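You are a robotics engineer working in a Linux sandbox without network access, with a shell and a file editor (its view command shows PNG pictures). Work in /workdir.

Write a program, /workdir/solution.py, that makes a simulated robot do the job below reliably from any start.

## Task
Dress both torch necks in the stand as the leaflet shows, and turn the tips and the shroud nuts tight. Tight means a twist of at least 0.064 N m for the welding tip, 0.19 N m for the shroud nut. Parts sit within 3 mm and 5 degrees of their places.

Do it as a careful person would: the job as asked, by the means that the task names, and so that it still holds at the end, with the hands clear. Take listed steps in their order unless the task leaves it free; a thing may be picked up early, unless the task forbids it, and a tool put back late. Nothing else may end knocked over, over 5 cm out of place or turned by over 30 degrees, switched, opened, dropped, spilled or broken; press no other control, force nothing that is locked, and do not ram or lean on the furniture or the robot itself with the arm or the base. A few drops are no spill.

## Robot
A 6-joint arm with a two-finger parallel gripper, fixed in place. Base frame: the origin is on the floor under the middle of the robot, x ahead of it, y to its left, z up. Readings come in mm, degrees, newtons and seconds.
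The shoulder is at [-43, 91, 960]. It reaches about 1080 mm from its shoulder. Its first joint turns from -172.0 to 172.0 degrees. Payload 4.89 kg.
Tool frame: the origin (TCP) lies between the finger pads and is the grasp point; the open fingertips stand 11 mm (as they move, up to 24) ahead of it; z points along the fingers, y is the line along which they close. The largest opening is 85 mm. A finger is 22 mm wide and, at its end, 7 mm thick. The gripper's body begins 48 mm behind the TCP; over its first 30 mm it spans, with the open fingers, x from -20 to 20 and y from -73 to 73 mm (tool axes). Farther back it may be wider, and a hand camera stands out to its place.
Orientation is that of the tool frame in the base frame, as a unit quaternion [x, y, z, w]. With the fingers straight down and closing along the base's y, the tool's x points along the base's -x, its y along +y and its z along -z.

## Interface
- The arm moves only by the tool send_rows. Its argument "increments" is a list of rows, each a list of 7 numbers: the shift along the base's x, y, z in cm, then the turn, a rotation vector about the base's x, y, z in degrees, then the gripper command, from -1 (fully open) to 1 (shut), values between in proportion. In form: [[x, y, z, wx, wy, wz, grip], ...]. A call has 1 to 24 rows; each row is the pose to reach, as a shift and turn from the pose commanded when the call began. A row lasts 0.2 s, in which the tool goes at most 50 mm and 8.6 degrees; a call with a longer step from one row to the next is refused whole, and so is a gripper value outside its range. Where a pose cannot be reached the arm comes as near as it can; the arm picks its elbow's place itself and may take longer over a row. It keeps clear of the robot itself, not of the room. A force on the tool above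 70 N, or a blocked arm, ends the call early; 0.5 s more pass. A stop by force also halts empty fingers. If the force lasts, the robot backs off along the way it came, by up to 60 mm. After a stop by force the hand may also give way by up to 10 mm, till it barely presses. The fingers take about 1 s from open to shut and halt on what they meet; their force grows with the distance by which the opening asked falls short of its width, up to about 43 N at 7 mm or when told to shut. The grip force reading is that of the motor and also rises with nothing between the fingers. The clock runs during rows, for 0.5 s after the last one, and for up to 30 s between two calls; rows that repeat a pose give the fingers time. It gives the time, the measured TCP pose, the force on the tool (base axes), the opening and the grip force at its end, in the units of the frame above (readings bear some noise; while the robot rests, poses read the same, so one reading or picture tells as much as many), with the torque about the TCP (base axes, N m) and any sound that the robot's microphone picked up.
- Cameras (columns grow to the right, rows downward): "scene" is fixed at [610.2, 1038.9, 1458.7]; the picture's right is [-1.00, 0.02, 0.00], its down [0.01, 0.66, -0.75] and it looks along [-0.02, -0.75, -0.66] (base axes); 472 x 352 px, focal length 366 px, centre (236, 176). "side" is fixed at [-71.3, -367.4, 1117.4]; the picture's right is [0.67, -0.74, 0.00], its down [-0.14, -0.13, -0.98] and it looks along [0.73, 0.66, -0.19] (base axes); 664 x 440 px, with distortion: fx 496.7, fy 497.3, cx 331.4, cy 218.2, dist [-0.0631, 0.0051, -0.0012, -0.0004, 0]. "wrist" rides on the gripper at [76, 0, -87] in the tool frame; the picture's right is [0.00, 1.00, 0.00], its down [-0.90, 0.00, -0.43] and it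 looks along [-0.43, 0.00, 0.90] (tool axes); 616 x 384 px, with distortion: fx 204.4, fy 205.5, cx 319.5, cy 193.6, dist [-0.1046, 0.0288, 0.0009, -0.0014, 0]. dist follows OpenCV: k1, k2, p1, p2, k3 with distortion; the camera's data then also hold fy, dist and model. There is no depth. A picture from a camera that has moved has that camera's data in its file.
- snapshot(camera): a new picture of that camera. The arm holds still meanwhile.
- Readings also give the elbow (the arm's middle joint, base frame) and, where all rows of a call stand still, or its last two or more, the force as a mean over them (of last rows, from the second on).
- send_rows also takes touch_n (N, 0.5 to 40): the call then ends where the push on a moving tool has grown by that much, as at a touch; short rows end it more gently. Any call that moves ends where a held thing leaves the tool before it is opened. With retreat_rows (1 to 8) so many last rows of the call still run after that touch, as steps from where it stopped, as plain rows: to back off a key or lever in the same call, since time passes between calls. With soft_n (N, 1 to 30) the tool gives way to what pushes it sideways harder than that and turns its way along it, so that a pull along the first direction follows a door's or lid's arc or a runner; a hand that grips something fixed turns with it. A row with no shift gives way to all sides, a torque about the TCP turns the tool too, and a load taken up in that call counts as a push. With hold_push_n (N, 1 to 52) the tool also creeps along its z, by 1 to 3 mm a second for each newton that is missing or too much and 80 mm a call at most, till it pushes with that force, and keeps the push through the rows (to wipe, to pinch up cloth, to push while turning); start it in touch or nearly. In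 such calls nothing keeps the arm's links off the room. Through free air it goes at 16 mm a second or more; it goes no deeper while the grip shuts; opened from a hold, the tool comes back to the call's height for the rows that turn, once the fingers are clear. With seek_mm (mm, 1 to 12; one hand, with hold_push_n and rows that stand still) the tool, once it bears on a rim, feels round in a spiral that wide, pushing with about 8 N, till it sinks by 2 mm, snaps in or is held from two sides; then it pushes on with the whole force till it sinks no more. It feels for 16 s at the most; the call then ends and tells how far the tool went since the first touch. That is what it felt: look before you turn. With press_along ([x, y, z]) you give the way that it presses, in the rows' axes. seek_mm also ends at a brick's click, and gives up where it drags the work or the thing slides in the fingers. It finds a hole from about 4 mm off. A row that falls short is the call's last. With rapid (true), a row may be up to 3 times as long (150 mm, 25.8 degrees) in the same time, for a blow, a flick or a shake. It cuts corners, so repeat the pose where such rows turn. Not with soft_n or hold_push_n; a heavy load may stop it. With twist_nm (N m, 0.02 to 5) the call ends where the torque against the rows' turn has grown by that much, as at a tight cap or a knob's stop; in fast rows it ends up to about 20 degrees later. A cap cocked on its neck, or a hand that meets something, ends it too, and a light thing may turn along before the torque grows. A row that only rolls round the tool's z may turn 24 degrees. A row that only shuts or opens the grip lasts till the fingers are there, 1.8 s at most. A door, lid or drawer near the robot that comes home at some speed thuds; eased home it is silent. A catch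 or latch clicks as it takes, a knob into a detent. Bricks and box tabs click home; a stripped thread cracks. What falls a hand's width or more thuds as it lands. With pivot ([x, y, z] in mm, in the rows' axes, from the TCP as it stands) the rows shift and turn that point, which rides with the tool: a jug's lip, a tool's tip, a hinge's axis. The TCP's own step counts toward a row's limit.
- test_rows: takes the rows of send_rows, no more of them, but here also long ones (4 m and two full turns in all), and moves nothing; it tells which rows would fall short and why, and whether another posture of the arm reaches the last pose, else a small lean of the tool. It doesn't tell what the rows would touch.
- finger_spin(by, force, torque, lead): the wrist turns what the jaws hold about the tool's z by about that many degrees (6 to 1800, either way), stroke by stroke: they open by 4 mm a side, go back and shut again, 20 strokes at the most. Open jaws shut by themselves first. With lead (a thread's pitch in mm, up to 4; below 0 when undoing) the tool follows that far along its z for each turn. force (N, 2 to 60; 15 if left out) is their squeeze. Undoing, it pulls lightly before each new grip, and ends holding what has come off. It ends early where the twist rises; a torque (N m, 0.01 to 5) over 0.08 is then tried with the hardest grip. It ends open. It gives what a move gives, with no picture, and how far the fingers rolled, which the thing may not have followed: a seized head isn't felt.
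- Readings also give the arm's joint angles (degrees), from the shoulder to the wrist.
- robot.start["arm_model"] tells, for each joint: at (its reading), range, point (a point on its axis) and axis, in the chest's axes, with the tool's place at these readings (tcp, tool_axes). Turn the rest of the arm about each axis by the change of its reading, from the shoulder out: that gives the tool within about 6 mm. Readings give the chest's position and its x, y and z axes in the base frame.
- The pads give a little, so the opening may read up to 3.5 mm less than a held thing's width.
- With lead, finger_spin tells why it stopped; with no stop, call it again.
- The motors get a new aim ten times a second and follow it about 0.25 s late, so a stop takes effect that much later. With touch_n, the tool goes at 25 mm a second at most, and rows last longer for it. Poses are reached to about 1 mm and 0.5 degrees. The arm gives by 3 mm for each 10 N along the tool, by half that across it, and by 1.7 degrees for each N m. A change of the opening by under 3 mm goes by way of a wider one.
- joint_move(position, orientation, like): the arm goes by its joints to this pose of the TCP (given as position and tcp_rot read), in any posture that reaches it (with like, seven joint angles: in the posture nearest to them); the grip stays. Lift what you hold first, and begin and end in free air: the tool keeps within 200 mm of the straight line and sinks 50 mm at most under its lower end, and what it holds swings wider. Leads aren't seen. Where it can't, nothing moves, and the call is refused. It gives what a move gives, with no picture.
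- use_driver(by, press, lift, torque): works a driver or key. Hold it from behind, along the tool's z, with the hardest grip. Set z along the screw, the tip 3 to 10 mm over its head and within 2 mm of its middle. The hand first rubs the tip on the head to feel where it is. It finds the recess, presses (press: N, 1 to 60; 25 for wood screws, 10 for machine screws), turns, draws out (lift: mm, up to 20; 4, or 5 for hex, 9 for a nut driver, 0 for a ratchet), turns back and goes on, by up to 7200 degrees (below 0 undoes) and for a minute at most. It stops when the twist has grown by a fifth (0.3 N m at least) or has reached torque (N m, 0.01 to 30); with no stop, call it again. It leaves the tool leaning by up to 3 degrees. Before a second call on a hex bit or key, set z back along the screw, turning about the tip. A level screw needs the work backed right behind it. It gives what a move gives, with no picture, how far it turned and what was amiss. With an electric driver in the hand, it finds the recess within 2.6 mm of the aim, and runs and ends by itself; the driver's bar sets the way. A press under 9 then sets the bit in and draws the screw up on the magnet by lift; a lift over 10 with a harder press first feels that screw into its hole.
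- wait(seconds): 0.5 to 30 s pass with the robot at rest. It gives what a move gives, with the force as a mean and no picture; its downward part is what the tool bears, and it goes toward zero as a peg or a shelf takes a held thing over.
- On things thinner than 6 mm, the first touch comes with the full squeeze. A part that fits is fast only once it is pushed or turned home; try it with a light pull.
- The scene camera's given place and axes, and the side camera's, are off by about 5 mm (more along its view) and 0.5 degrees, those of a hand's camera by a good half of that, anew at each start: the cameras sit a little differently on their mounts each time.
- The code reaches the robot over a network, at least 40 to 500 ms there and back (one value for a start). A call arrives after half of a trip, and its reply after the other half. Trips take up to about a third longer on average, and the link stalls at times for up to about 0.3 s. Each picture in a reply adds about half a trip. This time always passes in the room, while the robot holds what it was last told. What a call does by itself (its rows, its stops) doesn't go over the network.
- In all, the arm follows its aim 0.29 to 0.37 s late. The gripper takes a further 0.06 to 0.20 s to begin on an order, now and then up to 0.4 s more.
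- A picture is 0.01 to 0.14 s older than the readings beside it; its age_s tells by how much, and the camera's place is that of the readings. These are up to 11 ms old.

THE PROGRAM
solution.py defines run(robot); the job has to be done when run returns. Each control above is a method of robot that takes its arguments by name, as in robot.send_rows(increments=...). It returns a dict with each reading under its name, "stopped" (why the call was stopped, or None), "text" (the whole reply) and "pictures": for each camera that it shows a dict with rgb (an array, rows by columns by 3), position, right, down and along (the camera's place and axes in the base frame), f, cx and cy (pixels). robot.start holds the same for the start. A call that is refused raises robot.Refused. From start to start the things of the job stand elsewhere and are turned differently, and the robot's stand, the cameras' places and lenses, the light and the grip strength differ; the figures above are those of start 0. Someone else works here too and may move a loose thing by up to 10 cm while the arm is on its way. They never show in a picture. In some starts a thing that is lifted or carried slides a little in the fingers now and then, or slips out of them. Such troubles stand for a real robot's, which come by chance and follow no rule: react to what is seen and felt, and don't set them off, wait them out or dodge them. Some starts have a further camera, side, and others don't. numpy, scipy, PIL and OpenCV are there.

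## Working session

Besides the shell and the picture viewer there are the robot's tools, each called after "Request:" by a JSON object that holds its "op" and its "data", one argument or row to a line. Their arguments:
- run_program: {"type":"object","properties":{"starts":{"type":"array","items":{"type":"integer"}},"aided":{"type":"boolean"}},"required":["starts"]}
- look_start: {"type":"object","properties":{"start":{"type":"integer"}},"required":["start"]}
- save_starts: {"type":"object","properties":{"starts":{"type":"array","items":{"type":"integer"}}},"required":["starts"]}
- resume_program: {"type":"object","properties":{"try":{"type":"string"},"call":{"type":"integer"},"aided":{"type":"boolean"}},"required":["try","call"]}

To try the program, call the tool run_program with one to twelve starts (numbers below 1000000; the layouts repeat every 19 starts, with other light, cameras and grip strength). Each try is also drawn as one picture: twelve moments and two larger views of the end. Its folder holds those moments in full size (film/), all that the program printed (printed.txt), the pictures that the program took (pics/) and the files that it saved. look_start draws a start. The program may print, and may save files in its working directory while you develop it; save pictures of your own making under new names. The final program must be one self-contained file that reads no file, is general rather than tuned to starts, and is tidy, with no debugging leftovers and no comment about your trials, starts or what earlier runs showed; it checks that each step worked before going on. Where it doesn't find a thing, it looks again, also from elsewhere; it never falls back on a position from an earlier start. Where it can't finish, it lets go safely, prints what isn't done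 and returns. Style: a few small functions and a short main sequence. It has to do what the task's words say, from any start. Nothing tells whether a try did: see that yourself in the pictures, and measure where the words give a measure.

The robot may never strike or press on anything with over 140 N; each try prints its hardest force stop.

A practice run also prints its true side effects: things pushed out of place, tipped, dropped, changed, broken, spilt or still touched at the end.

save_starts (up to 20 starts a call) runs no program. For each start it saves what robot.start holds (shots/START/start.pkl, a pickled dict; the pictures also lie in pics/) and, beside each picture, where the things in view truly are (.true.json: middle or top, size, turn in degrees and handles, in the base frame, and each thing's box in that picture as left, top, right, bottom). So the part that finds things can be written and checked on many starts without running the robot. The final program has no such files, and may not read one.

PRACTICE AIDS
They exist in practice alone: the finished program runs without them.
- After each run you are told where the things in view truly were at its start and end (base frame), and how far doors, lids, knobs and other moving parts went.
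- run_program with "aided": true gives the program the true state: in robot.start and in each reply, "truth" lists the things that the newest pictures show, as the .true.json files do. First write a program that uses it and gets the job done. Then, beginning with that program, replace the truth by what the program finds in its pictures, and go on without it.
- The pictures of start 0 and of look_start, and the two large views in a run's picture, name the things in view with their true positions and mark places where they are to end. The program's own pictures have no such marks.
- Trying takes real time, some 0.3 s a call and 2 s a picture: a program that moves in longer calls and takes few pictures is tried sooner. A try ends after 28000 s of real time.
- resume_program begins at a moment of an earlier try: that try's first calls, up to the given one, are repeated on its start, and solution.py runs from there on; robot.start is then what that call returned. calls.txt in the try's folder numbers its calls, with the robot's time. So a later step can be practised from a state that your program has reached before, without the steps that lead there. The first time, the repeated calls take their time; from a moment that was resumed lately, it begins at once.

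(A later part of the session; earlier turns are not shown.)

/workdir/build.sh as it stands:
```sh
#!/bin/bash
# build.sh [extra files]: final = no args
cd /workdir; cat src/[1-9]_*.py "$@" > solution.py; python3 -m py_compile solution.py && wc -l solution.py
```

```bash
cd /workdir; cat src/2_vision.py src/3_scene.py
```

```text
# ---------------------------------------------------------------- seeing

class View:
    """A picture of the hand camera. `mount` corrects the camera's given place and axes."""

    def __init__(self, picture, pose, width, mount):
        self.image = cv2.GaussianBlur(picture['rgb'].astype(np.float32), (0, 0), 0.6)
        self.given_eye = np.array(picture['position'], float)
        self.given_axes = Rot.from_matrix([picture['right'], picture['down'], picture['along']]).as_matrix()
        self.focal = np.array([picture['f'], picture.get('fy', picture['f'])])
        self.centre = np.array([picture['cx'], picture['cy']])
        self.lens = np.array(picture.get('dist', np.zeros(5)), float)
        self.pose, self.paints = pose, {}
        self.remount(mount)
        self.frame = np.pad(np.ones(np.subtract(self.image.shape[:2], 6), np.float32), 3)
        self.clear = self.frame.copy()
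        for box in hand_boxes(width)[:5]:
            for mirror in ([1, 1, 1], [1, -1, 1]):
                uv = self.project(pose.at(grid(*box.T) * mirror))
                cv2.fillConvexPoly(self.clear, cv2.convexHull(np.round(uv).astype(np.int32)), 0)

    def remount(self, mount):
        self.mount = mount
        self.eye = self.given_eye + mount[:3] @ self.given_axes
        self.axes = Rot.from_rotvec(mount[3:], degrees=True).as_matrix() @ self.given_axes
        return self

    def project(self, points):
        q = (points - self.eye) @ self.axes.T
        depth = np.maximum(q[..., 2], 1e-3)
        x, y = np.clip(q[..., 0] / depth, -3, 3), np.clip(q[..., 1] / depth, -3, 3)
        k1, k2, p1, p2, k3 = self.lens
        r2 = x * x + y * y
        gain = 1 + r2 * (k1 + r2 * (k2 + r2 * k3))
        return self.centre + self.focal * np.stack([x * gain + 2 * p1 * x * y + p2 * (r2 + 2 * x * x),
                                                    y * gain + p1 * (r2 + 2 * y * y) + 2 * p2 * x * y], -1)

    def normals(self, points, directions):
        """Where an outline shows in the picture, and its normals there."""
        uv = self.project(points)
        along = unit(self.project(points + 0.1 * directions) - uv)
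        return uv, np.stack([-along[..., 1], along[..., 0]], -1)

    def shows(self, points):
        return sample(self.clear, self.project(points))

    def likeness(self, paint, grey, uv):
        if paint not in self.paints:
            self.paints[paint] = np.max([painted(self.image / grey, name) for name in paint.split()], 0).astype(np.float32)
        return sample(self.paints[paint], uv)


def sample(image, uv):
    flat = np.asarray(uv, np.float32).reshape(-1, 2)
    rows = np.pad(flat, ((0, -len(flat) % 1024), (0, 0))).reshape(-1, 1024, 2)
    values = cv2.remap(image, rows, None, cv2.INTER_LINEAR, borderMode=cv2.BORDER_REPLICATE)
    return values.reshape(-1, *image.shape[2:])[:len(flat)].reshape((*uv.shape[:-1], *image.shape[2:]))


def ramp(value, low, high):
    return np.clip((value - low) / (high - low), 0, 1)


def painted(image, paint):
    """How much each pixel, given as a multiple of the bench's grey, looks like a paint (0 to 1)."""
    r, g, b = np.moveaxis(image, -1, 0)
    light = (r + g + b) / 3
    chroma = np.ptp(image, axis=-1) / (light + 0.15)
    plain = ramp(chroma, 0.45, 0.25)
    if paint == 'bench':
        return ramp(chroma, 0.16, 0.08) * ramp(np.abs(light - 0.97), 0.3, 0.2)
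    if paint == 'paper':
        return plain * ramp(light, 1.0, 1.5)
    if paint == 'steel':
        return plain * ramp(light, 0.6, 0.8) * ramp(light / cv2.GaussianBlur(light, (0, 0), 3), 1.03, 1.15)
    if paint in ('white', 'black'):
        light /= np.clip(cv2.medianBlur(np.clip(light * 100, 0, 255).astype(np.uint8), 41), 65, 140) / np.float32(100)
        return plain * (ramp(light, 1.05, 1.3) if paint == 'white' else ramp(light, 0.65, 0.4))
    hue = np.degrees(np.arctan2(np.sqrt(3) * (g - b), 2 * r - g - b))
    wanted, spread = {'red': (2, 10), 'copper': (22, 10), 'brass': (42, 10), 'blue': (-145, 25)}[paint]
    return ramp(chroma, 0.2, 0.6) * np.exp(-0.5 * ((hue - wanted) / spread) ** 2)


def contrast(view, uv, direction):
    return np.linalg.norm(sample(view.image, uv + 0.7 * direction) - sample(view.image, uv - 0.7 * direction), axis=-1)


def match(views, part, shifts=np.zeros((1, 3)), step=1.2, way=None):
    """How well the part's outline lies on edges in the views, for each shift of the part (0 to 1).

    Given a `way`, only those edges count that would show a shift in that direction.
    """
    total, weight = 0, 0
    for view in views:
        uv, normal = view.normals(*part.outline(view.eye, step))
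        middle = view.project(part.middle)
        uv = uv + (view.project(part.middle + shifts) - middle)[:, None]
        across, along = contrast(view, uv, normal), contrast(view, uv, normal[:, ::-1] * [1, -1])
        telling = np.ones(1) if way is None else (normal @ (view.project(part.middle + way) - middle)) ** 2
        shown = sample(view.clear, uv) * telling / telling.mean()
        total += (shown * np.maximum(across - along, 0) / (across + 12)).mean(1)
        weight += shown.mean(1)
    return total / np.maximum(weight, 0.6)


def nearest_edges(view, uv, normal, reach):
    """Moves outline points along their normals onto the edges within reach (px), and weighs them."""
    s = np.arange(-reach - 0.75, reach + 0.76, 0.25)
    colour = sample(view.image, uv[:, None] + s[:, None] * normal[:, None])
    slope, s = np.linalg.norm(colour[:, 4:] - colour[:, :-4], axis=-1), s[3:-3]
    before, here, after = slope[:, :-2], slope[:, 1:-1], slope[:, 2:]
    merit = here * (here >= before) * (here > after) * np.exp(-0.5 * (s / (0.6 * reach)) ** 2)
    best = np.arange(len(uv)), merit.argmax(1)
    between = 0.5 * (before - after)[best] / np.minimum((before - 2 * here + after)[best], -1e-6)
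    offset = s[best[1]] + 0.25 * np.clip(between, -0.5, 0.5)
    return uv + offset[:, None] * normal, (merit[best] > 0) * here[best] / (here[best] + 10) * sample(view.clear, uv)


def pixel_shift(view, uv, normal, reach):
    """The shift in the picture, within reach (px), that lays an outline best on edges."""
    shifts = grid(*[np.arange(-reach, reach + 0.1, 0.75)] * 2)
    strength = contrast(view, uv + shifts[:, None], normal)
    return shifts[(strength / (strength + 20)).mean(1).argmax()]


def fit(views, parts, freedom, slack=0):
    """Lays the parts' outlines on the edges in the views and returns the parts so moved.

    Each row of `freedom` is one way in which things may be off, at its likely size: a shift and
    a turn for each part, then for the camera's mount. `slack` (px) widens the first search.
    """
    mount = views[0].mount

    def posed(x):
        *twists, remount = (x @ freedom).reshape(-1, 6)
        for view in views:
            view.remount(mount + remount)
        return [(t[:3], Rot.from_rotvec(t[3:], degrees=True)) for t in twists]

    def misfit(x):
        moves, errors = posed(x), [0.5 * x]
        for view, i, points, normal, edges, weight in sightings:
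            uv = view.project(moves[i][1].apply(points) + parts[i].middle + moves[i][0])
            errors.append(((uv - edges) * normal).sum(1) * weight)
        return np.concatenate(errors)

    def robust(z):
        rho = np.array([np.log1p(z), 1 / (1 + z), -1 / (1 + z) ** 2])
        rho[:, :len(x)] = np.array([z, 1 + 0 * z, 0 * z])[:, :len(x)]
        return rho

    x = np.zeros(len(freedom))
    for reach in (2.5, 2, 1.5, 1.2):
        sightings = []
        for i, (shift, rotation) in enumerate(posed(x)):
            part = parts[i].moved(shift, rotation)
            for view in views:
                points, directions = part.outline(view.eye)
                uv, normal = view.normals(points, directions)
                uv = uv + (pixel_shift(view, uv, normal, slack) if slack else 0)
                sightings.append((view, i, rotation.inv().apply(points - part.middle), normal,
                                  *nearest_edges(view, uv, normal, reach)))
        x, slack = least_squares(misfit, x, loss=robust, f_scale=0.3, max_nfev=15).x, 0
    return [part.moved(*move) for part, move in zip(parts, posed(x))]


def refit(views, part, shifts, turns, slack=0):
    """The part as the views show it, where it may be off by these shifts and turns."""
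    rows = [np.r_[shift, np.zeros(9)] for shift in shifts] + [np.r_[0, 0, 0, angle, np.zeros(6)] for angle in turns]
    return fit(views, [part], np.array(rows), slack)[0]


def best_views(views, point, count):
    """The views that show a point from nearest by."""
    showing = [view for view in views if view.shows(point + 12 * np.vstack([np.eye(3), -np.eye(3)])).mean() > 0.6]
    return sorted(showing, key=lambda view: np.linalg.norm(view.eye - point))[:count]


def best_pose(views, guesses, reach, step):
    """Of the guesses, each shifted about on the level, the one that matches the views best."""
    shifts = grid(*[np.arange(-reach, reach + 0.1, step)] * 2, [0.0])
    scores = np.array([match(views, guess, shifts, 2.0) for guess in guesses])
    i, k = np.unravel_index(scores.argmax(), scores.shape)
    return guesses[i].moved(shifts[k])


def belief(views, part, grey):
    """How sure it is that the part is there, by outline and paint (0 to 1)."""
    surface, paint = part.surface() - part.middle, 0
    for view in views:
        inside = view.likeness(part.kind.paint, grey, view.project(part.middle + 0.85 * surface))
        around = view.likeness(part.kind.paint, grey, view.project(part.middle + unit(surface) * (part.radius + part.length)))
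        paint += (inside.mean() - around.mean()) / len(views)
    return match(views, part)[0] * ramp(paint, 0.0, 0.2 if part.kind.paint in ('white', 'steel') else 0.5)


def paint_map(views, cells, height, paint, grey):
    """How much the cells of a map, raised to a height, look like a paint, in the mean of the views."""
    points = np.dstack([cells, np.broadcast_to(height, cells.shape[:2])])
    total, weight = 0, 1e-6
    for view in views:
        uv = view.project(points)
        near = sample(view.clear, uv) / np.linalg.norm(points - view.eye, axis=-1) ** 2 * 300 ** 2
        total, weight = total + near * view.likeness(paint, grey, uv), weight + near
    return (total / weight).astype(np.float32)


def cells_round(centre, reach):
    steps = np.arange(-reach, reach + 1, CELL)
    return grid(steps, steps).reshape(len(steps), len(steps), 2) + centre[:2]


def spots(likeness, radius):
    """Stands out where the map has a blob of about this radius, but not along lines and edges."""
    sigma = radius / CELL
    xx, yy, xy = (gaussian_filter(likeness, sigma, order) for order in ((2, 0), (0, 2), (1, 1)))
    return np.maximum(-(xx + yy) - np.hypot(xx - yy, 2 * xy), 0) * sigma ** 2


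def peaks(score, cells, count):
    """The places of the map's highest peaks, best first, and their values."""
    tops = (score == maximum_filter(score, 7)) & (score > 0)
    order = np.argsort(-score[tops])[:count]
    return cells[tops][order], score[tops][order]


def best_patch(likeness, cells, pattern, angles):
    """The place and heading at which a pattern, a function of (along, across), fits the map best."""
    offsets, results = cells_round(np.zeros(2), 240), []
    for angle in angles:
        kernel = pattern(offsets @ heading(angle)[:2], offsets @ heading(angle + 90)[:2]).astype(np.float32)
        score = cv2.filter2D(likeness, -1, kernel / np.maximum(kernel, 0).sum(), borderType=cv2.BORDER_CONSTANT)
        results.append((score.max(), cells.reshape(-1, 2)[score.argmax()], angle))
    return max(results, key=lambda result: result[0])


# ---------------------------------------------------------------- the bench and what is on it

def box_surface(base, along, size):
    """Points on the top and sides of a box that stands on the point `base`."""
    lattice = grid(*[np.linspace(-0.5, 0.5, int(side / 6) + 2) for side in size])
    lattice = lattice[(np.abs(lattice[:, :2]).max(1) > 0.499) | (lattice[:, 2] > 0.499)]
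    return base + (lattice + UP / 2) * size @ np.array([along, np.cross(UP, along), UP])


class Bench:
    """What the robot knows of the bench: the fixtures, and the parts, loose or in place."""

    def __init__(self):
        self.height = BENCH_HEIGHT
        self.necks, self.loose, self.placed = [], [], []
        self.grey = self.cells = self.top = self.holder = self.leaflet = None

    def find_grey(self, views):
        colours = np.vstack([view.image[view.clear > 0][::7] for view in views])
        self.grey = np.median(colours[np.ptp(colours, axis=1) < 0.25 * colours.mean(1)], axis=0).astype(np.float32)

    def find_necks(self, views):
        """Two brass collars above blue blocks, the right distance apart."""
        cells = cells_round(np.array([500, 0]), 810)
        collars = spots(paint_map(views, cells, self.height + 100, 'brass', self.grey), 16)
        blocks = gaussian_filter(paint_map(views, cells, self.height + BLOCK[2], 'blue', self.grey), 15 / CELL)
        places, scores = peaks(collars * blocks, cells, 6)
        pairs = [(min(scores[i], scores[j]), i, j) for i in range(len(places)) for j in range(i)
                 if abs(np.linalg.norm(places[i] - places[j]) - NECK_SPACING) < 12]
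        if pairs and max(pairs)[0] > 0.02:
            left_first = sorted(places[list(max(pairs)[1:])], key=lambda p: -np.arctan2(p[1], p[0]))
            self.necks = [Part(NECK, [*p, self.height + NECK_HEIGHT]) for p in left_first]
        return self.necks

    @property
    def stand(self):
        """The middle of the stand's underside, and its direction from left to right."""
        left, right = (neck.foot for neck in self.necks)
        return (left + right) / 2 - UP * NECK_HEIGHT, unit(right - left)

    def find_top(self, views, base):
        """The cells of the bench top within reach: the plain grey round the stand, with all that stands on it."""
        self.cells = cells_round(self.stand[0], 810)
        plain = gaussian_filter(paint_map(views, self.cells, self.height, 'bench', self.grey), 2) > 0.7
        _, labels = cv2.connectedComponents(cv2.erode(plain.astype(np.uint8), np.ones((11, 11))))
        near = labels[(np.linalg.norm(self.cells - self.stand[0][:2], axis=-1) < 300) & (labels > 0)]
        top = (labels == np.bincount(near).argmax()).astype(np.uint8)
        self.top = cv2.fillConvexPoly(top, cv2.convexHull(cv2.findNonZero(top)), 1) > 0
        self.top &= np.abs(np.linalg.norm(self.cells - base[:2], axis=-1) - 670) < 410

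    def find_leaflet(self, views):
        """The lower edge of the white sheet that leans behind the stand."""
        middle, along = self.stand
        cells = cells_round(middle, 600)
        white = paint_map(views, cells, self.height + 5, 'paper', self.grey)
        white *= (cells - middle[:2]) @ np.cross(UP, along)[:2] > 0
        edge = lambda u, v: np.sign(v) * (np.abs(v) < 16) * (np.abs(u) < LEAFLET[0] / 2)
        angles = np.degrees(np.arctan2(along[1], along[0])) + np.arange(-30, 31, 2)
        _, place, angle = best_patch(white, cells, edge, angles)
        self.leaflet = np.r_[place, self.height], heading(angle)

    def find_holder(self, views):
        """The blue bar, turned so that its direction runs from the liners to the copper tips."""
        cells = cells_round(self.stand[0], 600)
        blue = paint_map(views, cells, self.height + HOLDER[2], 'blue', self.grey) ** 2
        for neck in self.necks:
            blue *= np.linalg.norm(cells - neck.foot[:2], axis=-1) > 45
        inside = lambda u, v, margin: (np.abs(u) < HOLDER[0] / 2 + margin) & (np.abs(v) < HOLDER[1] / 2 + margin)
        score, place, angle = best_patch(blue, cells, lambda u, v: 2.0 * inside(u, v, 0) - inside(u, v, 12), range(0, 180, 2))
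        if score > 0.15:
            beyond = place + np.outer(np.arange(-80, 81), heading(angle)[:2])[None]
            copper = paint_map(views, beyond, self.height + HOLDER[2] + 17, 'copper', self.grey)[0]
            self.holder = np.r_[place, self.height], heading(angle if copper[80:].sum() > copper[:80].sum() else angle + 180)

    def in_holder(self, kind):
        """Where liners or tips stand in the holder."""
        if self.holder is None or kind not in (LINER, TIP):
            return []
        middle, along = self.holder
        sunk, step = kind.outer[2][1], along * HOLDER_PITCH * (1 if kind is TIP else -1)
        return [Part(kind, middle + UP * (HOLDER[2] - sunk) + step * k, UP, along if kind is TIP else None, sunk) for k in (0.5, 1.5)]

    def fixtures(self):
        """The stand's plate and blocks and the holder, as boxes."""
        boxes = [(*self.holder, HOLDER)] if self.holder else []
        if self.necks:
            boxes += [(*self.stand, PLATE)] + [(neck.foot - UP * NECK_HEIGHT, self.stand[1], BLOCK) for neck in self.necks]
        return boxes

    def floor(self, places):
        """The height of what a part would rest on at these places."""
        heights = [np.all(np.abs((places - base[:2]) @ np.array([along, np.cross(UP, along)]).T[:2]) < np.divide(size[:2], 2), -1)
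                   * size[2] for base, along, size in self.fixtures()]
        return self.height + np.max(heights, axis=0)

    def resting(self, kind, place, fallen):
        """The ways in which a part can rest at a place."""
        upright = Part(kind, np.r_[place, self.floor(place)])
        ways = [] if kind in (LINER, TIP) else [upright]
        if fallen:
            r, z = np.array(kind.outer).T - [[0], [upright.length / 2]]
            sag = lambda angle: np.max(r * np.sin(np.radians(angle)) - z * np.cos(np.radians(angle)))
            angle = min(np.arange(86, 94, 0.25), key=sag)
            ways += [upright.moved(UP * (sag(angle) - upright.length / 2), turn(heading(a), angle))
                     for a in range(0, 180 if upright.symmetric else 360, 10)]
            if kind in (SHROUD, NUT):
                ways.append(upright.moved(0, turn(heading(0), 180)))
        return ways

    def is_free(self, places, radius):
        """Whether a part of this radius would find room at these places."""
        edge, along = self.leaflet
        free = ((places - edge[:2]) @ np.cross(UP, along)[:2] < 3) | (np.abs((places - edge[:2]) @ along[:2]) > LEAFLET[0] * 0.6)
        for part in self.loose + self.necks:
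            free &= np.linalg.norm(places - part.middle[:2], axis=-1) > min(part.radius, part.length) + radius
        return free

    def open_place(self, part):
        """A place near a part, in front of the stand, with as much room round it as can be had."""
        middle, along = self.stand
        places = middle[:2] + grid(np.arange(-250, 251, 20), np.arange(-260, -100, 20)) @ np.array([along, np.cross(UP, along)])[:, :2]
        room = KDTree(self.obstacles([part])[:, :2]).query(places)[0]
        return places[np.argmax(np.minimum(room, 110) - np.linalg.norm(places - part.middle[:2], axis=1) / 10)]

    def search(self, kind, views, fallen):
        """Where the views may show further parts of a kind: (belief, part) pairs, surest first."""
        model = Part(kind, UP)
        found = [(best_views(views, part.middle, 3), [part]) for part in self.in_holder(kind) if self.is_free(part.foot[:2], 4)]
        for height in [0.75 * model.length] * (kind not in (LINER, TIP)) + [model.radius] * fallen:
            likeness = paint_map(views, self.cells, self.floor(self.cells) + height, kind.paint, self.grey)
            for place in peaks(spots(likeness, model.radius) * self.top * self.is_free(self.cells, 5), self.cells, 16)[0]:
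                found.append((best_views(views, np.r_[place, self.floor(place) + height], 3), self.resting(kind, place, fallen)))
        found = [(near, best_pose(near, [best_pose(near, ways, 12, 2)], 1.5, 0.5)) for near, ways in found if near]
        return sorted(((belief(near, part, self.grey), part) for near, part in found), key=lambda pair: -pair[0])

    def missing(self):
        """The kinds of which a part is unaccounted for, large ones first."""
        known = [part.kind for part in self.loose + self.placed]
        return [kind for kind in (NUT, SHROUD, RING, DIFFUSER, GUARD, TIP, LINER) if known.count(kind) < 2]

    def add(self, part):
        if part.kind in self.missing() and self.is_free(part.middle[:2], 4):
            self.loose.append(part)

    def stack(self, neck):
        """The neck and the parts that are on it."""
        return [part for part in self.necks + self.placed if np.linalg.norm((part.foot - neck.foot)[:2]) < 10]

    def stack_surface(self, neck):
        return np.vstack([part.surface(2) for part in self.stack(neck)])

    def obstacles(self, without=()):
        """Points on the surface of everything that stands on the bench."""
        clouds = [np.zeros((0, 3))] + [box_surface(*box) for box in self.fixtures()]
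        clouds += [part.surface() for part in self.necks + self.placed + self.loose if part not in without]
        if self.leaflet:
            edge, along = self.leaflet
            lattice = grid(np.linspace(-0.55, 0.55, 32), np.linspace(0, 1, 24))
            clouds.append(edge + lattice @ [along * LEAFLET[0], np.cross(UP, along) * LEAFLET[1] + UP * LEAFLET[2]])
        return np.vstack(clouds)
```

```bash
cd /workdir; cat src/4_arm.py src/5_plan.py src/6_look.py
```

```text
# ---------------------------------------------------------------- moving

def joints(pose, base):
    """A pose in terms like the arm's joints: swing, the wrist's reach and height, pitch, yaw and roll."""
    x, y, z = pose.at([0, 0, -TOOL_LENGTH]) - base
    reach = np.sqrt(max(x * x + y * y - WRIST_OFFSET ** 2, 0))
    swing = np.degrees(np.arctan2(y, x) - np.arctan2(WRIST_OFFSET, reach))
    return np.r_[swing, reach, z, (turn(UP, -swing) * pose.rotation * DOWN).as_euler('YXZ', degrees=True)]


def pose_at(values, base):
    """The inverse of `joints`."""
    swing = turn(UP, values[0])
    rotation = swing * Rot.from_euler('YXZ', values[3:], degrees=True) * DOWN
    return Pose(base + swing.apply([values[1], WRIST_OFFSET, values[2]]) + rotation.apply(UP * TOOL_LENGTH), rotation)


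def arm_line(pose, base):
    """Points along the arm's middle from the wrist to the elbow; None where the pose is out of reach."""
    swing, reach, height, pitch, yaw, roll = joints(pose, base)
    wrist = np.array([reach, WRIST_OFFSET, height])
    back = -turn([0, 1, 0], pitch).apply([1, 0, 0])
    bend = wrist + WRIST_LENGTH * back
    end = bend * [1, 0, 1]
    span = np.linalg.norm(end)
    if not (200 < span < UPPER_ARM + FOREARM - 9 and reach > 230 and abs(roll) < 160 and pose.rotation.apply(UP)[2] < -0.3):
        return None
    lift = np.degrees(np.arccos((UPPER_ARM ** 2 + span ** 2 - FOREARM ** 2) / (2 * UPPER_ARM * span)))
    elbow = turn([0, 1, 0], -lift).apply(unit(end) * UPPER_ARM)
    line = np.vstack([np.linspace(wrist, bend + 20 * back, 4), np.linspace(bend, end - [0, 20, 0], 5), np.linspace(end, elbow, 10)])
    return base + turn(UP, swing).apply(line)


def hand_overlap(cloud, pose, boxes, margin):
    """How far boxes in the hand must rise to pass over all points, with a margin to the sides."""
    axes = pose.rotation.as_matrix()
    up = np.where(np.abs(axes[2]) < 1e-6, 1e-6, axes[2])
    grown = np.vstack([boxes, boxes * [1, -1, 1]])
    grown = np.sort(grown, axis=1) + margin * np.sqrt(1 - np.minimum(up ** 2, 1)) * [[-1], [1]]
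    near = cloud[np.linalg.norm(cloud[:, :2] - pose.at([0, 0, -130])[:2], axis=1) < 130 + margin + 160 * np.hypot(*up[:2])]
    crossings = (((near - pose.position) @ axes)[:, None, None] - grown) / up
    enters, leaves = crossings.min(2).max(-1), crossings.max(2).min(-1)
    return leaves[enters < leaves].max(initial=-np.inf)


def arm_overlap(cloud, line, floor, radius):
    """How far the arm must rise to stay clear of all points and of the bench top."""
    room = radius ** 2 - ((cloud[:, None, :2] - line[:, :2]) ** 2).sum(-1)
    rises = (cloud[:, None, 2] + np.sqrt(np.abs(room)) - line[:, 2])[room > 0]
    return rises.max(initial=floor + radius - line[:, 2].min())


def lowest(pose, boxes):
    """The height of the lowest corner of boxes in the hand."""
    corners = np.vstack([grid(*box.T) for box in boxes])
    return pose.at(np.vstack([corners, corners * [1, -1, 1]]))[:, 2].min()


class Arm:
    """The robot, with its commanded pose and opening, and the part in its fingers (in the tool frame)."""

    def __init__(self, robot):
        self.robot, self.reading = robot, robot.start
        self.base = np.add(robot.start['chest position'], robot.start['arm_model']['point'][0])
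        self.pose, self.opening, self.held = self.measured, 85, None
        self.mount = np.zeros(6)

    @property
    def measured(self):
        return Pose(np.array(self.reading['position']), Rot.from_quat(self.reading['tcp_rot']))

    @property
    def force(self):
        return np.array(self.reading.get('mean force', self.reading['contact_force']))

    def note(self, reading, pose=None):
        """Keeps a reading and the pose now commanded, and notices a part that slips in the fingers."""
        change = reading['grip_width'] - self.reading['grip_width']
        self.reading = reading
        self.pose = self.measured if pose is None or reading['stopped'] else pose
        if self.held and (abs(change) > 2.2 or reading['grip_width'] < 3):
            slipping, self.held = self.held, self.held.moved(self.pose.rotation.inv().apply(UP * -30))
            if reading['grip_width'] < 3:
                self.open(slipping.kind.width + OPENING)
            raise Trouble(f'the {slipping.kind.name} slipped')
        return not reading['stopped']

    def follow(self, poses, **options):
        """Goes through the poses, one in each row. False where something stopped the hand."""
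        size = 6 if self.held else 20
        for first in range(0, len(poses), size):
            batch = poses[first:first + size]
            rows = [[*(pose.position - self.pose.position) / 10,
                     *(pose.rotation * self.pose.rotation.inv()).as_rotvec(degrees=True),
                     1 - self.opening / 42.5] for pose in batch]
            if not self.note(self.robot.send_rows(increments=np.array(rows).tolist(), **options), batch[-1]):
                return False
        return True

    def rise_to(self, height, step=20, **options):
        """Goes straight up or down."""
        change = height - self.pose.position[2]
        steps = np.linspace(0, change, int(np.ceil(abs(change) / step)) + 1)[1:]
        return self.follow([self.pose.shifted(UP * z) for z in steps], **options)

    def settle(self, pose):
        """A short move by the joints, which ends more exactly than rows do."""
        self.note(self.robot.joint_move(position=pose.position.tolist(), orientation=pose.rotation.as_quat().tolist(),
                                        like=self.reading['joint angles']), pose)

    def rest(self):
        self.note(self.robot.wait(seconds=0.5), self.pose)

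    def open(self, width):
        self.held, self.opening = None, width
        self.follow([self.pose] * 2)

    def shut(self):
        self.open(0)
        return self.reading['grip_width']

    def look(self):
        self.rest()
        picture = self.robot.snapshot(camera='wrist')['pictures']['wrist']
        return View(picture, self.measured, self.reading['grip_width'], self.mount)

    def overlap(self, pose, cloud, floor, boxes, margin):
        """How far hand and arm must rise from a pose to be clear of all points."""
        line = arm_line(pose, self.base)
        hand = hand_overlap(cloud, pose, boxes, margin)
        return hand if line is None else max(hand, arm_overlap(cloud, line, floor, ARM_RADIUS + margin))

    def travel(self, goal, bench, opening=None):
        """Goes over everything on the bench to a pose. A held part is carried low, so that it can't fall far."""
        cloud, boxes = bench.obstacles(), hand_boxes(self.reading['grip_width'])
        if self.held:
            boxes = np.vstack([boxes, [[self.held.surface().min(0), self.held.surface().max(0)]]])
        elif opening is not None:
            boxes = np.vstack([boxes, hand_boxes(opening)])
        start, end = joints(self.pose, self.base), joints(goal, self.base)
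        count = int(np.linalg.norm((end - start) * [14, 1, 1, 5, 5, 3.5]) / 8) + 2
        poses = [pose_at(values, self.base) for values in np.linspace(start, end, count)]
        floor = bench.height + (25 if self.held else HEADROOM)
        heights = np.array([pose.position[2] + max(self.overlap(pose, cloud, bench.height, boxes, 18) + 14,
                                                   floor - lowest(pose, boxes)) for pose in poses])
        heights[[0, -1]] = np.maximum(heights[[0, -1]], [self.pose.position[2], goal.position[2]])
        if not self.held:
            heights = np.minimum(np.maximum.accumulate(heights), np.maximum.accumulate(heights[::-1])[::-1])
        heights = (heights - 16 * np.abs(np.arange(count)[:, None] - np.arange(count))).max(1)
        way, step = np.cumsum(np.hypot(8, np.diff(heights))), 15 if self.held else 23
        route = [poses[i + 1].at_height(heights[i + 1]) for i in np.searchsorted(way, [*np.arange(step, way[-1], step), way[-1], way[-1]])]
        arrived = self.rise_to(heights[0], step=8 if self.held else 20)
        if arrived and opening not in (None, self.opening):
            self.open(opening)
        if not (arrived and self.follow(route) and self.rise_to(goal.position[2], step)):
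            raise Trouble('the hand was stopped on its way')

    def bearing(self, point):
        return np.degrees(np.arctan2(*(point - self.base)[1::-1]))

    def look_at(self, point, distance, roll, bench):
        """A view of a point from above, with the hand rolled, and tilted where the point is far off."""
        bearing, cloud, boxes = self.bearing(point), bench.obstacles(), hand_boxes(85)
        for pitch in [*range(0, 60, 5), -15, -30]:
            rotation = turn(heading(bearing - 90), pitch) * turn(UP, bearing + roll) * DOWN
            pose = Pose(point - rotation.apply(UP * distance), rotation)
            rise = self.overlap(pose, cloud, bench.height, boxes, 8) + 8
            pose = pose.shifted(UP * max(0, rise, bench.height + HEADROOM - lowest(pose, boxes)))
            if arm_line(pose, self.base) is not None:
                self.travel(pose, bench, 85)
                break
        return self.look()


# ---------------------------------------------------------------- choosing a grip

def hand_rotations(part, lean):
    """All the ways round a part in which the fingers close across it and lean from its axis by an angle."""
    across = square_to(part.axis) if part.across is None else part.across
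    for spin in range(0, 360, 15 if part.across is None else 60):
        y = turn(part.axis, spin).apply(across)
        z = turn(y, lean).apply(-part.axis)
        if z[2] < -0.3 and abs(y[2]) < 0.3:
            yield Rot.from_matrix(np.array([np.cross(y, z), y, z]).T)


def lean_of(held):
    return np.degrees(np.arctan2(held.axis[0], -held.axis[2]))


def grip_pose(part, rotation, floor):
    """The hand's pose with the pads' ends on the part, raised so far that they stay off the floor."""
    kind = part.kind
    pad = [-7 * rotation.inv().apply(UP)[0], 0, fingertip(kind.width) - 4.5]
    pose = Pose(part.at(kind.hold) - rotation.apply(pad), rotation)
    return pose.shifted(UP * max(0, floor + 1.5 - lowest(pose, hand_boxes(kind.width)[:1])))


def free_poses(arm, bench, options, cloud, width):
    """Of (cost, part, pose) options, those that the arm reaches and that stay clear, easy and roomy ones first."""
    roll, boxes = joints(arm.pose, arm.base)[5], hand_boxes(width)
    options = [(cost + 0.03 * abs(joints(pose, arm.base)[5] - roll), part, pose) for cost, part, pose in options]
    ranked = [(cost + crowding, margin, part, pose) for cost, part, pose in options
              for margin, crowding in ((12, 0), (6, 12), (3, 35), (1, 80))]
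    for _, margin, part, pose in sorted(ranked, key=lambda option: option[0]):
        if (all(arm_line(pose.shifted(UP * rise), arm.base) is not None for rise in (0, HOVER + 10))
                and lowest(pose, boxes) > bench.height and arm.overlap(pose, cloud, bench.height, boxes, margin) <= 0):
            yield part, pose


def plan(arm, bench, part, goals, goal_cloud):
    """A grip with which the hand can both take a part and set it down at one of the goals, or None."""
    width = part.kind.width + OPENING
    easiest = 45 * round(np.degrees(np.arccos(np.clip([part.axis[2], goals[0].axis[2]], -1, 1))).sum() / 90)
    ends = [part] + ([part.moved(0, turn(UP, 180))] if part.symmetric and easiest else [])
    floor = part.surface()[:, 2].min()
    picks = [(abs(abs(lean) - easiest), end, grip_pose(end, rotation, floor)) for end in ends
             for lean in np.unique(np.outer([-1, 1], easiest + np.arange(-20, 41, 10 if easiest else 5)))
             for rotation in hand_rotations(end, lean)]
    for end, pick in free_poses(arm, bench, picks, bench.obstacles([part]), width):
        held = end.carried(pick.inverse())
        puts = [(0, goal, Pose(goal.foot - rotation.apply(held.foot), rotation))
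                for goal in goals for rotation in hand_rotations(goal, lean_of(held))]
        for goal, put in free_poses(arm, bench, puts, goal_cloud, width):
            return Grip(end, pick, held, goal, put)
    return None


# ---------------------------------------------------------------- looking about

def sweep(arm, bench, radius, distance):
    """Views along an arc over the bench."""
    bearings = list(range(-60, 61, 20))
    bearings = bearings[::-1] if arm.pose.position[1] > 0 else bearings
    centre = np.r_[arm.base[:2], bench.height]
    return [arm.look_at(centre + radius * heading(bearing), distance, 90, bench) for bearing in bearings]


def views_round(arm, bench, point, distance):
    """Views of a point from three sides."""
    rolls = (-130, -10, 110) if joints(arm.pose, arm.base)[5] < 0 else (110, -10, -130)
    return [arm.look_at(point, distance, roll, bench) for roll in rolls]


def fit_necks(views, necks, height_doubt):
    """Fits the necks' places, their common height and the camera's mount to the views."""
    freedom = np.zeros((11, 18))
    freedom[range(4), [0, 1, 6, 7]] = 10
    freedom[4, [2, 8]] = height_doubt
    freedom[5:, 12:] = np.diag([4, 4, 4, 0.5, 0.5, 0.5])
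    return fit(views, necks, freedom, slack=12)


def measure_necks(arm, bench, far_views):
    """Measures the necks from many sides and by touch, and with them how the camera sits on its mount."""
    views = [view for neck in bench.necks for view in views_round(arm, bench, neck.foot, 65)]
    necks = fit_necks(views, bench.necks, 0.01)
    if abs(np.linalg.norm(necks[0].foot - necks[1].foot) - NECK_SPACING) > 4 or min(match(views, neck) for neck in necks) < LIKELY:
        return False
    over = Pose(necks[1].at(fingertip(0) + 20), arm.pose.rotation)
    arm.shut()
    arm.settle(over)
    touched = not arm.rise_to(over.position[2] - 40, step=2, touch_n=3)
    top = arm.measured.position[2] - fingertip(0)
    arm.rise_to(over.position[2] + 20)
    if touched:
        views = [view.remount(views[0].mount) for view in views + best_views(far_views, necks[0].foot, 2)]
        bench.necks = fit_necks(views, [Part(NECK, [*neck.foot[:2], top]) for neck in necks], 0.01)
        bench.height, arm.mount = top - NECK_HEIGHT, views[0].mount
    return touched


def survey(arm, bench):
    """Finds the stand and then everything round it."""
    views = []
    for radius in (740, 600, 820):
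        views += sweep(arm, bench, radius, 340)
        bench.find_grey(views)
        if bench.find_necks(views):
            bench.find_leaflet(views)
            if measure_necks(arm, bench, views):
                break
    else:
        raise Trouble('the stand is nowhere to be seen')
    for view in views:
        view.remount(arm.mount)
    bench.find_top(views, arm.base)
    bench.find_leaflet(views)
    bench.find_holder(views)
    bench.loose = bench.in_holder(LINER) + bench.in_holder(TIP)
    for kind in bench.missing():
        for sure, part in bench.search(kind, views, fallen=False):
            if sure > SURE:
                bench.add(part)
    if bench.missing():
        look_again(arm, bench, bench.stand[0])


def inspect(arm, bench, guess):
    """Looks at a likely part from close by, to see whether it is one and how it rests."""
    views = views_round(arm, bench, guess.middle, 85)
    best = lambda ways, count: sorted(ways, key=lambda way: -match(views, way)[0])[:count]
    ways = [guess] + bench.resting(guess.kind, guess.middle[:2], fallen=True)
    ways = best([best_pose(views, [way], 12, 2) for way in ways], 4)
    lying = [way.moved(0, turn(UP, angle)) for way in ways[:2] for angle in (0, 180) if abs(way.axis[2]) < 0.5]
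    propped = [way.moved(UP * (way.length * abs(angle) / 115 - drop), turn(square_to(way.axis), angle))
               for way in lying for angle in (-14, -7, 0, 7, 14) for drop in {0, bench.floor(way.middle[:2]) - bench.height}]
    ways += best([best_pose(views, [way], 4, 1) for way in propped], 4)
    part = best([refit(views, way, np.diag([2, 2, 1.5]), np.diag([3, 3, 5])) for way in ways], 1)[0]
    if belief(views, part, bench.grey) > LIKELY:
        bench.add(part.moved(0, turn(heading(0), 180)) if part.symmetric and part.axis[2] < -0.7 else part)


def look_again(arm, bench, place):
    """Sees which parts have moved and looks for all that are missing: round a place, then everywhere."""
    place, tried = np.r_[place[:2], bench.height], []
    for look in (lambda: views_round(arm, bench, place, 220), lambda: sweep(arm, bench, 820, 300), lambda: sweep(arm, bench, 560, 260)):
        views = look()
        for part in list(bench.loose):
            near = [view for view in best_views(views, part.middle, 3) if unit(view.eye - part.middle)[2] > 0.75]
            if near and match(near, part, grid([-2, 0, 2], [-2, 0, 2], [0])).max() < 0.18 and part.sunk < 0:
                bench.loose.remove(part)
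        for kind in bench.missing():
            guesses = [pair for pair in bench.search(kind, views, fallen=True) if pair[0] > 0.15]
            guesses.sort(key=lambda pair: np.linalg.norm(pair[1].middle - place) / 1500 - pair[0])
            limit = len(tried) + 3
            for _, guess in guesses:
                fresh = all(other.kind is not kind or np.linalg.norm(guess.middle - other.middle) > 15 for other in tried)
                if fresh and len(tried) < limit and kind in bench.missing() and bench.is_free(guess.middle[:2], 4):
                    tried.append(guess)
                    inspect(arm, bench, guess)
        if not bench.missing():
            return
```

```bash
cd /workdir; cat src/7_steps.py dev/hooks.py dev/drop.py dev/sum.sh
```

```text
# ---------------------------------------------------------------- handling a part

def reach_down(arm, bench, pose, opening=None):
    """Comes down on a pose from above, gently. False where the hand meets something."""
    hover = pose.shifted(UP * HOVER)
    if (hover.rotation * arm.pose.rotation.inv()).magnitude() > 0.1 or np.linalg.norm(hover.position - arm.pose.position) > 15:
        arm.travel(hover, bench, opening)
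    arm.settle(hover)
    if not arm.rise_to(pose.position[2] + 3, step=5, touch_n=6):
        return False
    arm.settle(pose)
    return True


def let_go(arm, kind):
    arm.open(kind.width + OPENING)
    arm.rise_to(arm.pose.position[2] + HOVER, step=8)


def take(arm, bench, part, goals, goal_cloud):
    """Looks at a part from close by and grips it. None where no grip leads to a goal."""
    kind, grip = part.kind, plan(arm, bench, part, goals, goal_cloud)
    if not grip:
        return None
    arm.travel(grip.pick.shifted(UP * HOVER), bench, kind.width + OPENING)
    views = [arm.look()]
    bench.loose.remove(part)
    part = refit(views, best_pose(views, [part], 9, 1), [(2, 0, 0), (0, 2, 0)], [UP * 3])
    if (match(views, part)[0] < 0.3) if part.sunk > 0 else (belief(views, part, bench.grey) < 0.1):
        raise Trouble(f'the {kind.name} is no longer where it was')
    bench.loose.append(part)
    grip = plan(arm, bench, part, goals, goal_cloud)
    if not grip:
        raise Trouble(f'there is no room to grip the {kind.name}')
    gripped = reach_down(arm, bench, grip.pick) and abs(arm.shut() - kind.width) < 3
    bench.loose.remove(part)
    if not gripped:
        let_go(arm, kind)
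        raise Trouble(f'the fingers missed the {kind.name}')
    arm.held = grip.held
    return grip


def lay_out(arm, bench, part):
    """Moves a part that is hemmed in or upside down into the open, upright or with its top toward the robot."""
    place = bench.open_place(part)
    goals = bench.resting(part.kind, place, fallen=part.axis[2] < 0.7)
    if part.axis[2] < 0.7:
        goals = [goal for goal in goals if abs(goal.axis[:2] @ unit(arm.base[:2] - place) - 0.75) < 0.25]
    grip = take(arm, bench, part, goals, bench.obstacles([part]))
    if not grip:
        raise Trouble(f'there is no room to grip the {part.kind.name}')
    reach_down(arm, bench, grip.put.shifted(UP))
    let_go(arm, part.kind)
    inspect(arm, bench, grip.goal)


def measure_held(arm):
    """Sees whether the part has slid down in the fingers."""
    view = arm.look()
    view.clear = view.frame
    part, slides = arm.held.carried(view.pose), np.arange(-2, 9.1, 0.5)
    scores = np.array([match([view], part.moved(-UP * slide), step=0.8, way=UP)[0] for slide in slides])
    if scores.max() > 1.1 * scores[slides < 1.5].max():
        arm.held = part.moved(-UP * (slides[scores.argmax()] + 0.5)).carried(view.pose.inverse())


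def enter(arm, mouth):
    """Feels the held part's foot into or over the mouth, and gives the hand's pose just above it.

    `mouth` is the hand's pose at which the foot should be right at the mouth.
    """
    ahead = mouth.rotation.apply([0, 1, 0])
    for x, y in ((0, 0), (1, 0), (-1, 0), (0, 0.8), (0, -0.8), (2, 0), (-2, 0), (3, 0), (-3, 0)):
        over = mouth.shifted(1.3 * (x * np.cross(ahead, UP) + y * ahead) + UP * 3)
        arm.settle(over)
        arm.settle(over.shifted(UP * -6))
        arm.rest()
        if arm.force[2] < 5.5:
            return over
        arm.settle(over)
    raise Trouble(f"the {arm.held.kind.name} doesn't go onto the neck")


def insert(arm, bench, neck, grip):
    """Carries the held part over the neck and lowers it as far as the hand has room."""
    kind, stack = grip.held.kind, bench.stack_surface(neck)
    seat = neck.at(kind.seat)
    over = grip.put.shifted(UP * (stack[:, 2].max() + 12 - seat[2]))
    arm.travel(over, bench)
    arm.settle(over)
    measure_held(arm)
    put = Pose(seat - over.rotation.apply(arm.held.foot), over.rotation)
    depth = put.position[2] + max(hand_overlap(stack, put, hand_boxes(kind.width), 1.5) + 1.2, -0.5)
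    line = enter(arm, put.shifted(UP * (kind.mouth - kind.seat)))
    for _ in range(3):
        if arm.pose.position[2] < depth + 1.5 or arm.rise_to(depth, step=3, touch_n=8) or arm.pose.position[2] < depth + 4:
            return
        arm.settle(line.at_height(arm.pose.position[2]))
    raise Trouble(f"the {kind.name} doesn't go down on the neck")


def tighten(arm, twist):
    """Turns the gripped part on in small steps. True once the wrist reads safely more than the twist."""
    moments = [0] * 10
    for _ in range(32):
        arm.follow([Pose(arm.pose.position, turn(UP, -2.5) * arm.pose.rotation)])
        moments.append(arm.reading['moment'][2])
        if np.mean(moments[-2:]) > twist + 0.1 or np.mean(moments[-10:]) > twist + 0.02:
            return True
    return False


def screw(arm, bench, neck, kind):
    """Runs a threaded part down and turns it tight."""
    thread, stack = kind.thread, bench.stack_surface(neck)
    rotation = turn(UP, arm.bearing(neck.foot) + 120) * DOWN
    poses = [grip_pose(Part(kind, neck.at(kind.seat - down)), rotation, 0) for down in (0, thread.depth)]
    start, end = (pose.shifted(UP * max(hand_overlap(stack, pose, hand_boxes(kind.width), 1.5) + 1.2, 0)) for pose in poses)
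    if not (arm.held and abs(lean_of(arm.held)) < 2):
        if arm.held:
            let_go(arm, kind)
        reach_down(arm, bench, start, kind.width + OPENING)
    lead = thread.pitch * (start.position[2] - end.position[2]) / thread.depth
    arm.held, options = None, {'lead': lead} if lead > 0.5 else {}
    for _ in range(6):
        arm.note(arm.robot.finger_spin(by=900, force=15, torque=max(0.075, 0.85 * thread.twist), **options))
        stopped, options = arm.reading['stopped'], {}
        arm.open(kind.width + OPENING)
        arm.settle(end)
        if abs(arm.shut() - kind.width) > 3:
            break
        if stopped and tighten(arm, thread.twist):
            return let_go(arm, kind)
    let_go(arm, kind)
    raise Trouble(f"the {kind.name} doesn't come tight")


# ---------------------------------------------------------------- the job

def is_on_neck(view, bench, neck, kind):
    """Whether the view shows a part of this kind on the neck. A liner doesn't show there."""
    heights = kind.seat + np.arange(-1 - (kind.thread.depth if kind.thread else 0), 1.1)
    sure = max(belief([view], Part(kind, neck.at(height)), bench.grey) for height in heights)
    return kind is not LINER and sure > (0.07 if kind is NUT else 0.2)


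def fetch(arm, bench, kind, neck):
    """Takes a part of a kind, after moving it into the open if need be, and sets it on the neck."""
    goal = Part(kind, neck.at(kind.seat))
    for _ in range(3):
        parts = sorted((part for part in bench.loose if part.kind is kind), key=lambda part: np.linalg.norm(part.middle - goal.middle))
        for part in parts:
            grip = take(arm, bench, part, [goal], bench.obstacles(bench.stack(neck)))
            if grip:
                try:
                    return insert(arm, bench, neck, grip)
                except Trouble:
                    if arm.held:
                        reach_down(arm, bench, grip.pick.shifted(UP))
                        let_go(arm, kind)
                    raise
        if parts:
            lay_out(arm, bench, parts[0])
    raise Trouble(f'no {kind.name} is at hand')


def fit_part(arm, bench, kind, neck):
    """Fits one part and checks it. After a mishap it looks about and tries again."""
    mishap = None
    for _ in range(8):
        try:
            if mishap is None:
                fetch(arm, bench, kind, neck)
            elif not is_on_neck(arm.look_at(neck.foot, 70, 100, bench), bench, neck, kind):
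                look_again(arm, bench, mishap)
                fetch(arm, bench, kind, neck)
            if kind.thread:
                screw(arm, bench, neck, kind)
            elif arm.held:
                let_go(arm, kind)
                if kind is not LINER and not is_on_neck(arm.look(), bench, neck, kind):
                    raise Trouble(f"the {kind.name} doesn't show on the neck")
            return bench.placed.append(Part(kind, neck.at(kind.seat - (kind.thread.depth if kind.thread else 0))))
        except (Trouble, arm.robot.Refused) as trouble:
            print(f'Trying again: {trouble}.')
            mishap = arm.pose.position
    raise Trouble(f'the {kind.name} could not be fitted')


def run(robot):
    arm, bench = Arm(robot), Bench()
    survey(arm, bench)
    for kind in STEPS:
        for neck in bench.necks:
            fit_part(arm, bench, kind, neck)
    arm.rise_to(arm.pose.position[2] + 40)




# ======== dev hooks
import time as _t, pickle as _pk, traceback as _tb, functools as _ft
np.set_printoptions(suppress=True, linewidth=200, precision=2)
_log = open('log.txt', 'w'); _G = {'views': [], 'tag': [], 'truth': None, 't0': _t.time()}
def say(*a):
    arm = _G.get('arm'); print_('%6.1f' % (arm.reading['t'] if arm else 0), *a, file=_log, flush=True)
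print_ = print
def print(*a): say('PRINT', *a)
def pp(p): return '%s %s ax %s' % (p.kind.name, p.middle.round(1), p.axis.round(3)) if p is not None else None
def true_near(p):
    T = [t for t in (_G['truth'] or []) if t['name'] == p.kind.name]
    if not T: return ''
    t = min(T, key=lambda t: np.linalg.norm(p.middle - t['centre']))
    return 'TRUE d=%s tilt %s' % ((p.middle - t['centre']).round(1), t['tilt'])
def _wrap(name, after=None, holder=None):
    g = globals() if holder is None else None
    f = g[name] if g else getattr(holder, name)
    @_ft.wraps(f)
    def w(*a, **k):
        _G['tag'].append(name)
        try:
            r = f(*a, **k)
            if after: after(r, *a, **k)
            return r
        finally: _G['tag'].pop()
    if g: g[name] = w
    else: setattr(holder, name, w)
class _Robot:
    def __init__(s, robot): s.r = robot; s.start = robot.start; s.Refused = robot.Refused
    def __getattr__(s, n):
        def f(**k):
            r = getattr(s.r, n)(**k)
            if n == 'snapshot': _G['truth'] = r.get('truth'); _G['pic'] = r['pictures'][k['camera']]; return r
            ex = [l for l in r['text'].split('\n') if not l.startswith(('t:', 'position', 'tcp_rot', 'contact_f', 'moment', 'grip_w', 'grasp_f', 'joint', 'elbow', 'chest', 'mean f', 'truth'))]
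            print_(r['t'], '/'.join(_G['tag'][-2:]), n, len(k.get('increments', [])), {a: b for a, b in k.items() if a not in ('increments', 'like', 'orientation', 'position')}, np.round(k.get('position', []), 1), r['position'], 'F', r.get('mean force', r['contact_force']), 'M', r['moment'], 'w', r['grip_width'], 'j6', r['joint angles'][6], '|'.join(ex)[:200], file=_G['calls'], flush=True)
            if _G['tag'][-1:] == ['tighten']: _G.setdefault('ramp', []).append(r['moment'][2])
            if ex and n != 'finger_spin' and 'as much as was asked' not in r['text']: say('   REPLY', '/'.join(_G['tag']), '|'.join(ex)[:160])
            if n == 'finger_spin': say('   spin', '|'.join(ex)[:70], r['position'])
            return r
        return f
_G['calls'] = open('moves.txt', 'w')
def _looked(v, arm):
    d = dict(_G['pic']); d['rgb'] = cv2.imencode('.png', d['rgb'][..., ::-1])[1].tobytes(); h = arm.held
    _G['views'].append(dict(pic=d, p=v.pose.position, q=v.pose.rotation.as_quat(), w=arm.reading['grip_width'], mount=arm.mount, tag=list(_G['tag']), t=arm.reading['t'], truth=_G['truth'],
        held=None if h is None else (h.kind.name, h.foot, h.axis), job=_G.get('job')))
    _pk.dump(_G['views'][-1], _G['vf']); _G['vf'].flush()
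_G['vf'] = open('views.pk', 'wb')
_wrap('look', _looked, Arm); _wrap('travel', None, Arm)
_wrap('measure_necks', lambda r, arm, b, v: say('necks', r, b.necks[0].foot, b.necks[1].foot, np.linalg.norm(b.necks[0].foot - b.necks[1].foot).round(2), 'mount', arm.mount))
_wrap('survey', lambda r, arm, b: say('survey: missing', [k.name for k in b.missing()], 'holder', b.holder, 'leaflet', b.leaflet, ))
_wrap('search', lambda r, b, kind, views, fallen: fallen and say('search', kind.name, fallen, [(round(float(s), 2), p.middle.round().tolist(), round(float(p.axis[2]), 1)) for s, p in r[:4]]), Bench)
_wrap('add', lambda r, b, p: _G['tag'][0] != 'survey' and say('add', p in b.loose, pp(p), true_near(p)), Bench)
_wrap('plan', lambda g, arm, b, p, *a: say(' plan NONE', pp(p)) if g is None else say(' plan', 'lean %.0f' % lean_of(g.held), 'roll %.0f %.0f' % (joints(g.pick, arm.base)[5], joints(g.put, arm.base)[5])))
_wrap('belief', lambda r, views, p, grey: _G.update(maxb=r) or _G['tag'][-2] in ('take', 'inspect') and say('  belief %.2f' % r, pp(p), true_near(p)))
_wrap('match', lambda r, views, p, *a: _G['tag'][-2:-1] == ['take'] and not a and say('  match %.2f' % r[0], pp(p), true_near(p)))
_mh = measure_held
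def measure_held(arm):
    h = arm.held; _mh(arm); say('  held', (arm.held.foot - h.foot).round(1), true_near(h.carried(arm.measured)))
_wrap('enter', lambda r, arm, mouth: say('  entered', r and (r.position - mouth.position)[:2], 'F', arm.force))
_wrap('insert', lambda r, arm, *a: say('  lowered', arm.measured.position, 'F', arm.force))
_wrap('tighten', lambda r, arm, t: say('   tighten', r, len(_G['ramp']), _G.pop('ramp')[-9:], 'w', arm.reading['grip_width']))
_wrap('is_on_neck', lambda r, *a: say('  on neck', r))
for _n in ('take', 'measure_held', 'screw', 'inspect', 'look_again', 'sweep', 'lay_out'): _wrap(_n)
_fit_part = fit_part
def fit_part(arm, bench, kind, neck):
    _G['job'] = (kind.name, neck.foot); say('##', kind.name, 'real %.0f' % (_t.time() - _G['t0'])); return _fit_part(arm, bench, kind, neck)
_init = Arm.__init__
def _init2(s, robot): _init(s, robot); _G['arm'] = s
Arm.__init__ = _init2
_run = run
def run(robot):
    try: _run(_Robot(robot)); say('END real %.0f' % (_t.time() - _G['t0']))
    except Exception: say('EXC', _tb.format_exc())
# dev only: lets go of the part somewhere on its way, to practise the recovery
import random as _r
_rng = _r.Random(); _follow = Arm.follow; _take = take
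def take(arm, *a):
    g = _take(arm, *a)
    if g:
        _G.setdefault('dropped', []); job = (_G['job'][0], round(_G['job'][1][1]))
        _G['fuse'] = None
        if job not in _G['dropped'] and _rng.random() < DROP_P: _G['fuse'] = _rng.randint(1, DROP_N); _G['dropped'].append(job)
    return g
def follow(s, poses, **o):
    if s.held and _G.get('fuse') and _G['tag'][-1:] == ['travel']:
        if _G['fuse'] <= len(poses):
            k = _G['fuse']; _G['fuse'] = None; h = s.held
            _follow(s, poses[:max(k - 3, 0)]); s.held = None; s.opening = h.kind.width + 10
            _follow(s, poses[max(k - 3, 0):k + 2]); say('DEV DROP', h.kind.name, s.pose.position)
            s.open(h.kind.width + OPENING); raise Trouble('dev drop')
        _G['fuse'] -= len(poses)
    return _follow(s, poses, **o)
Arm.follow = follow
DROP_P, DROP_N = 0.5, 26
#!/bin/bash
# sum.sh RUN : one line per trouble
for d in /workdir/runs/$1_start*; do echo "== $(basename $d)"; grep -hE "PRINT|END|EXC|heard|Error|Refused|left the" $d/log.txt | cut -c1-${2:-130} | uniq -f1 | head -${3:-12}; done
```

```bash
cd /workdir; ./build.sh dev/hooks.py
```

```text
1183 solution.py
```

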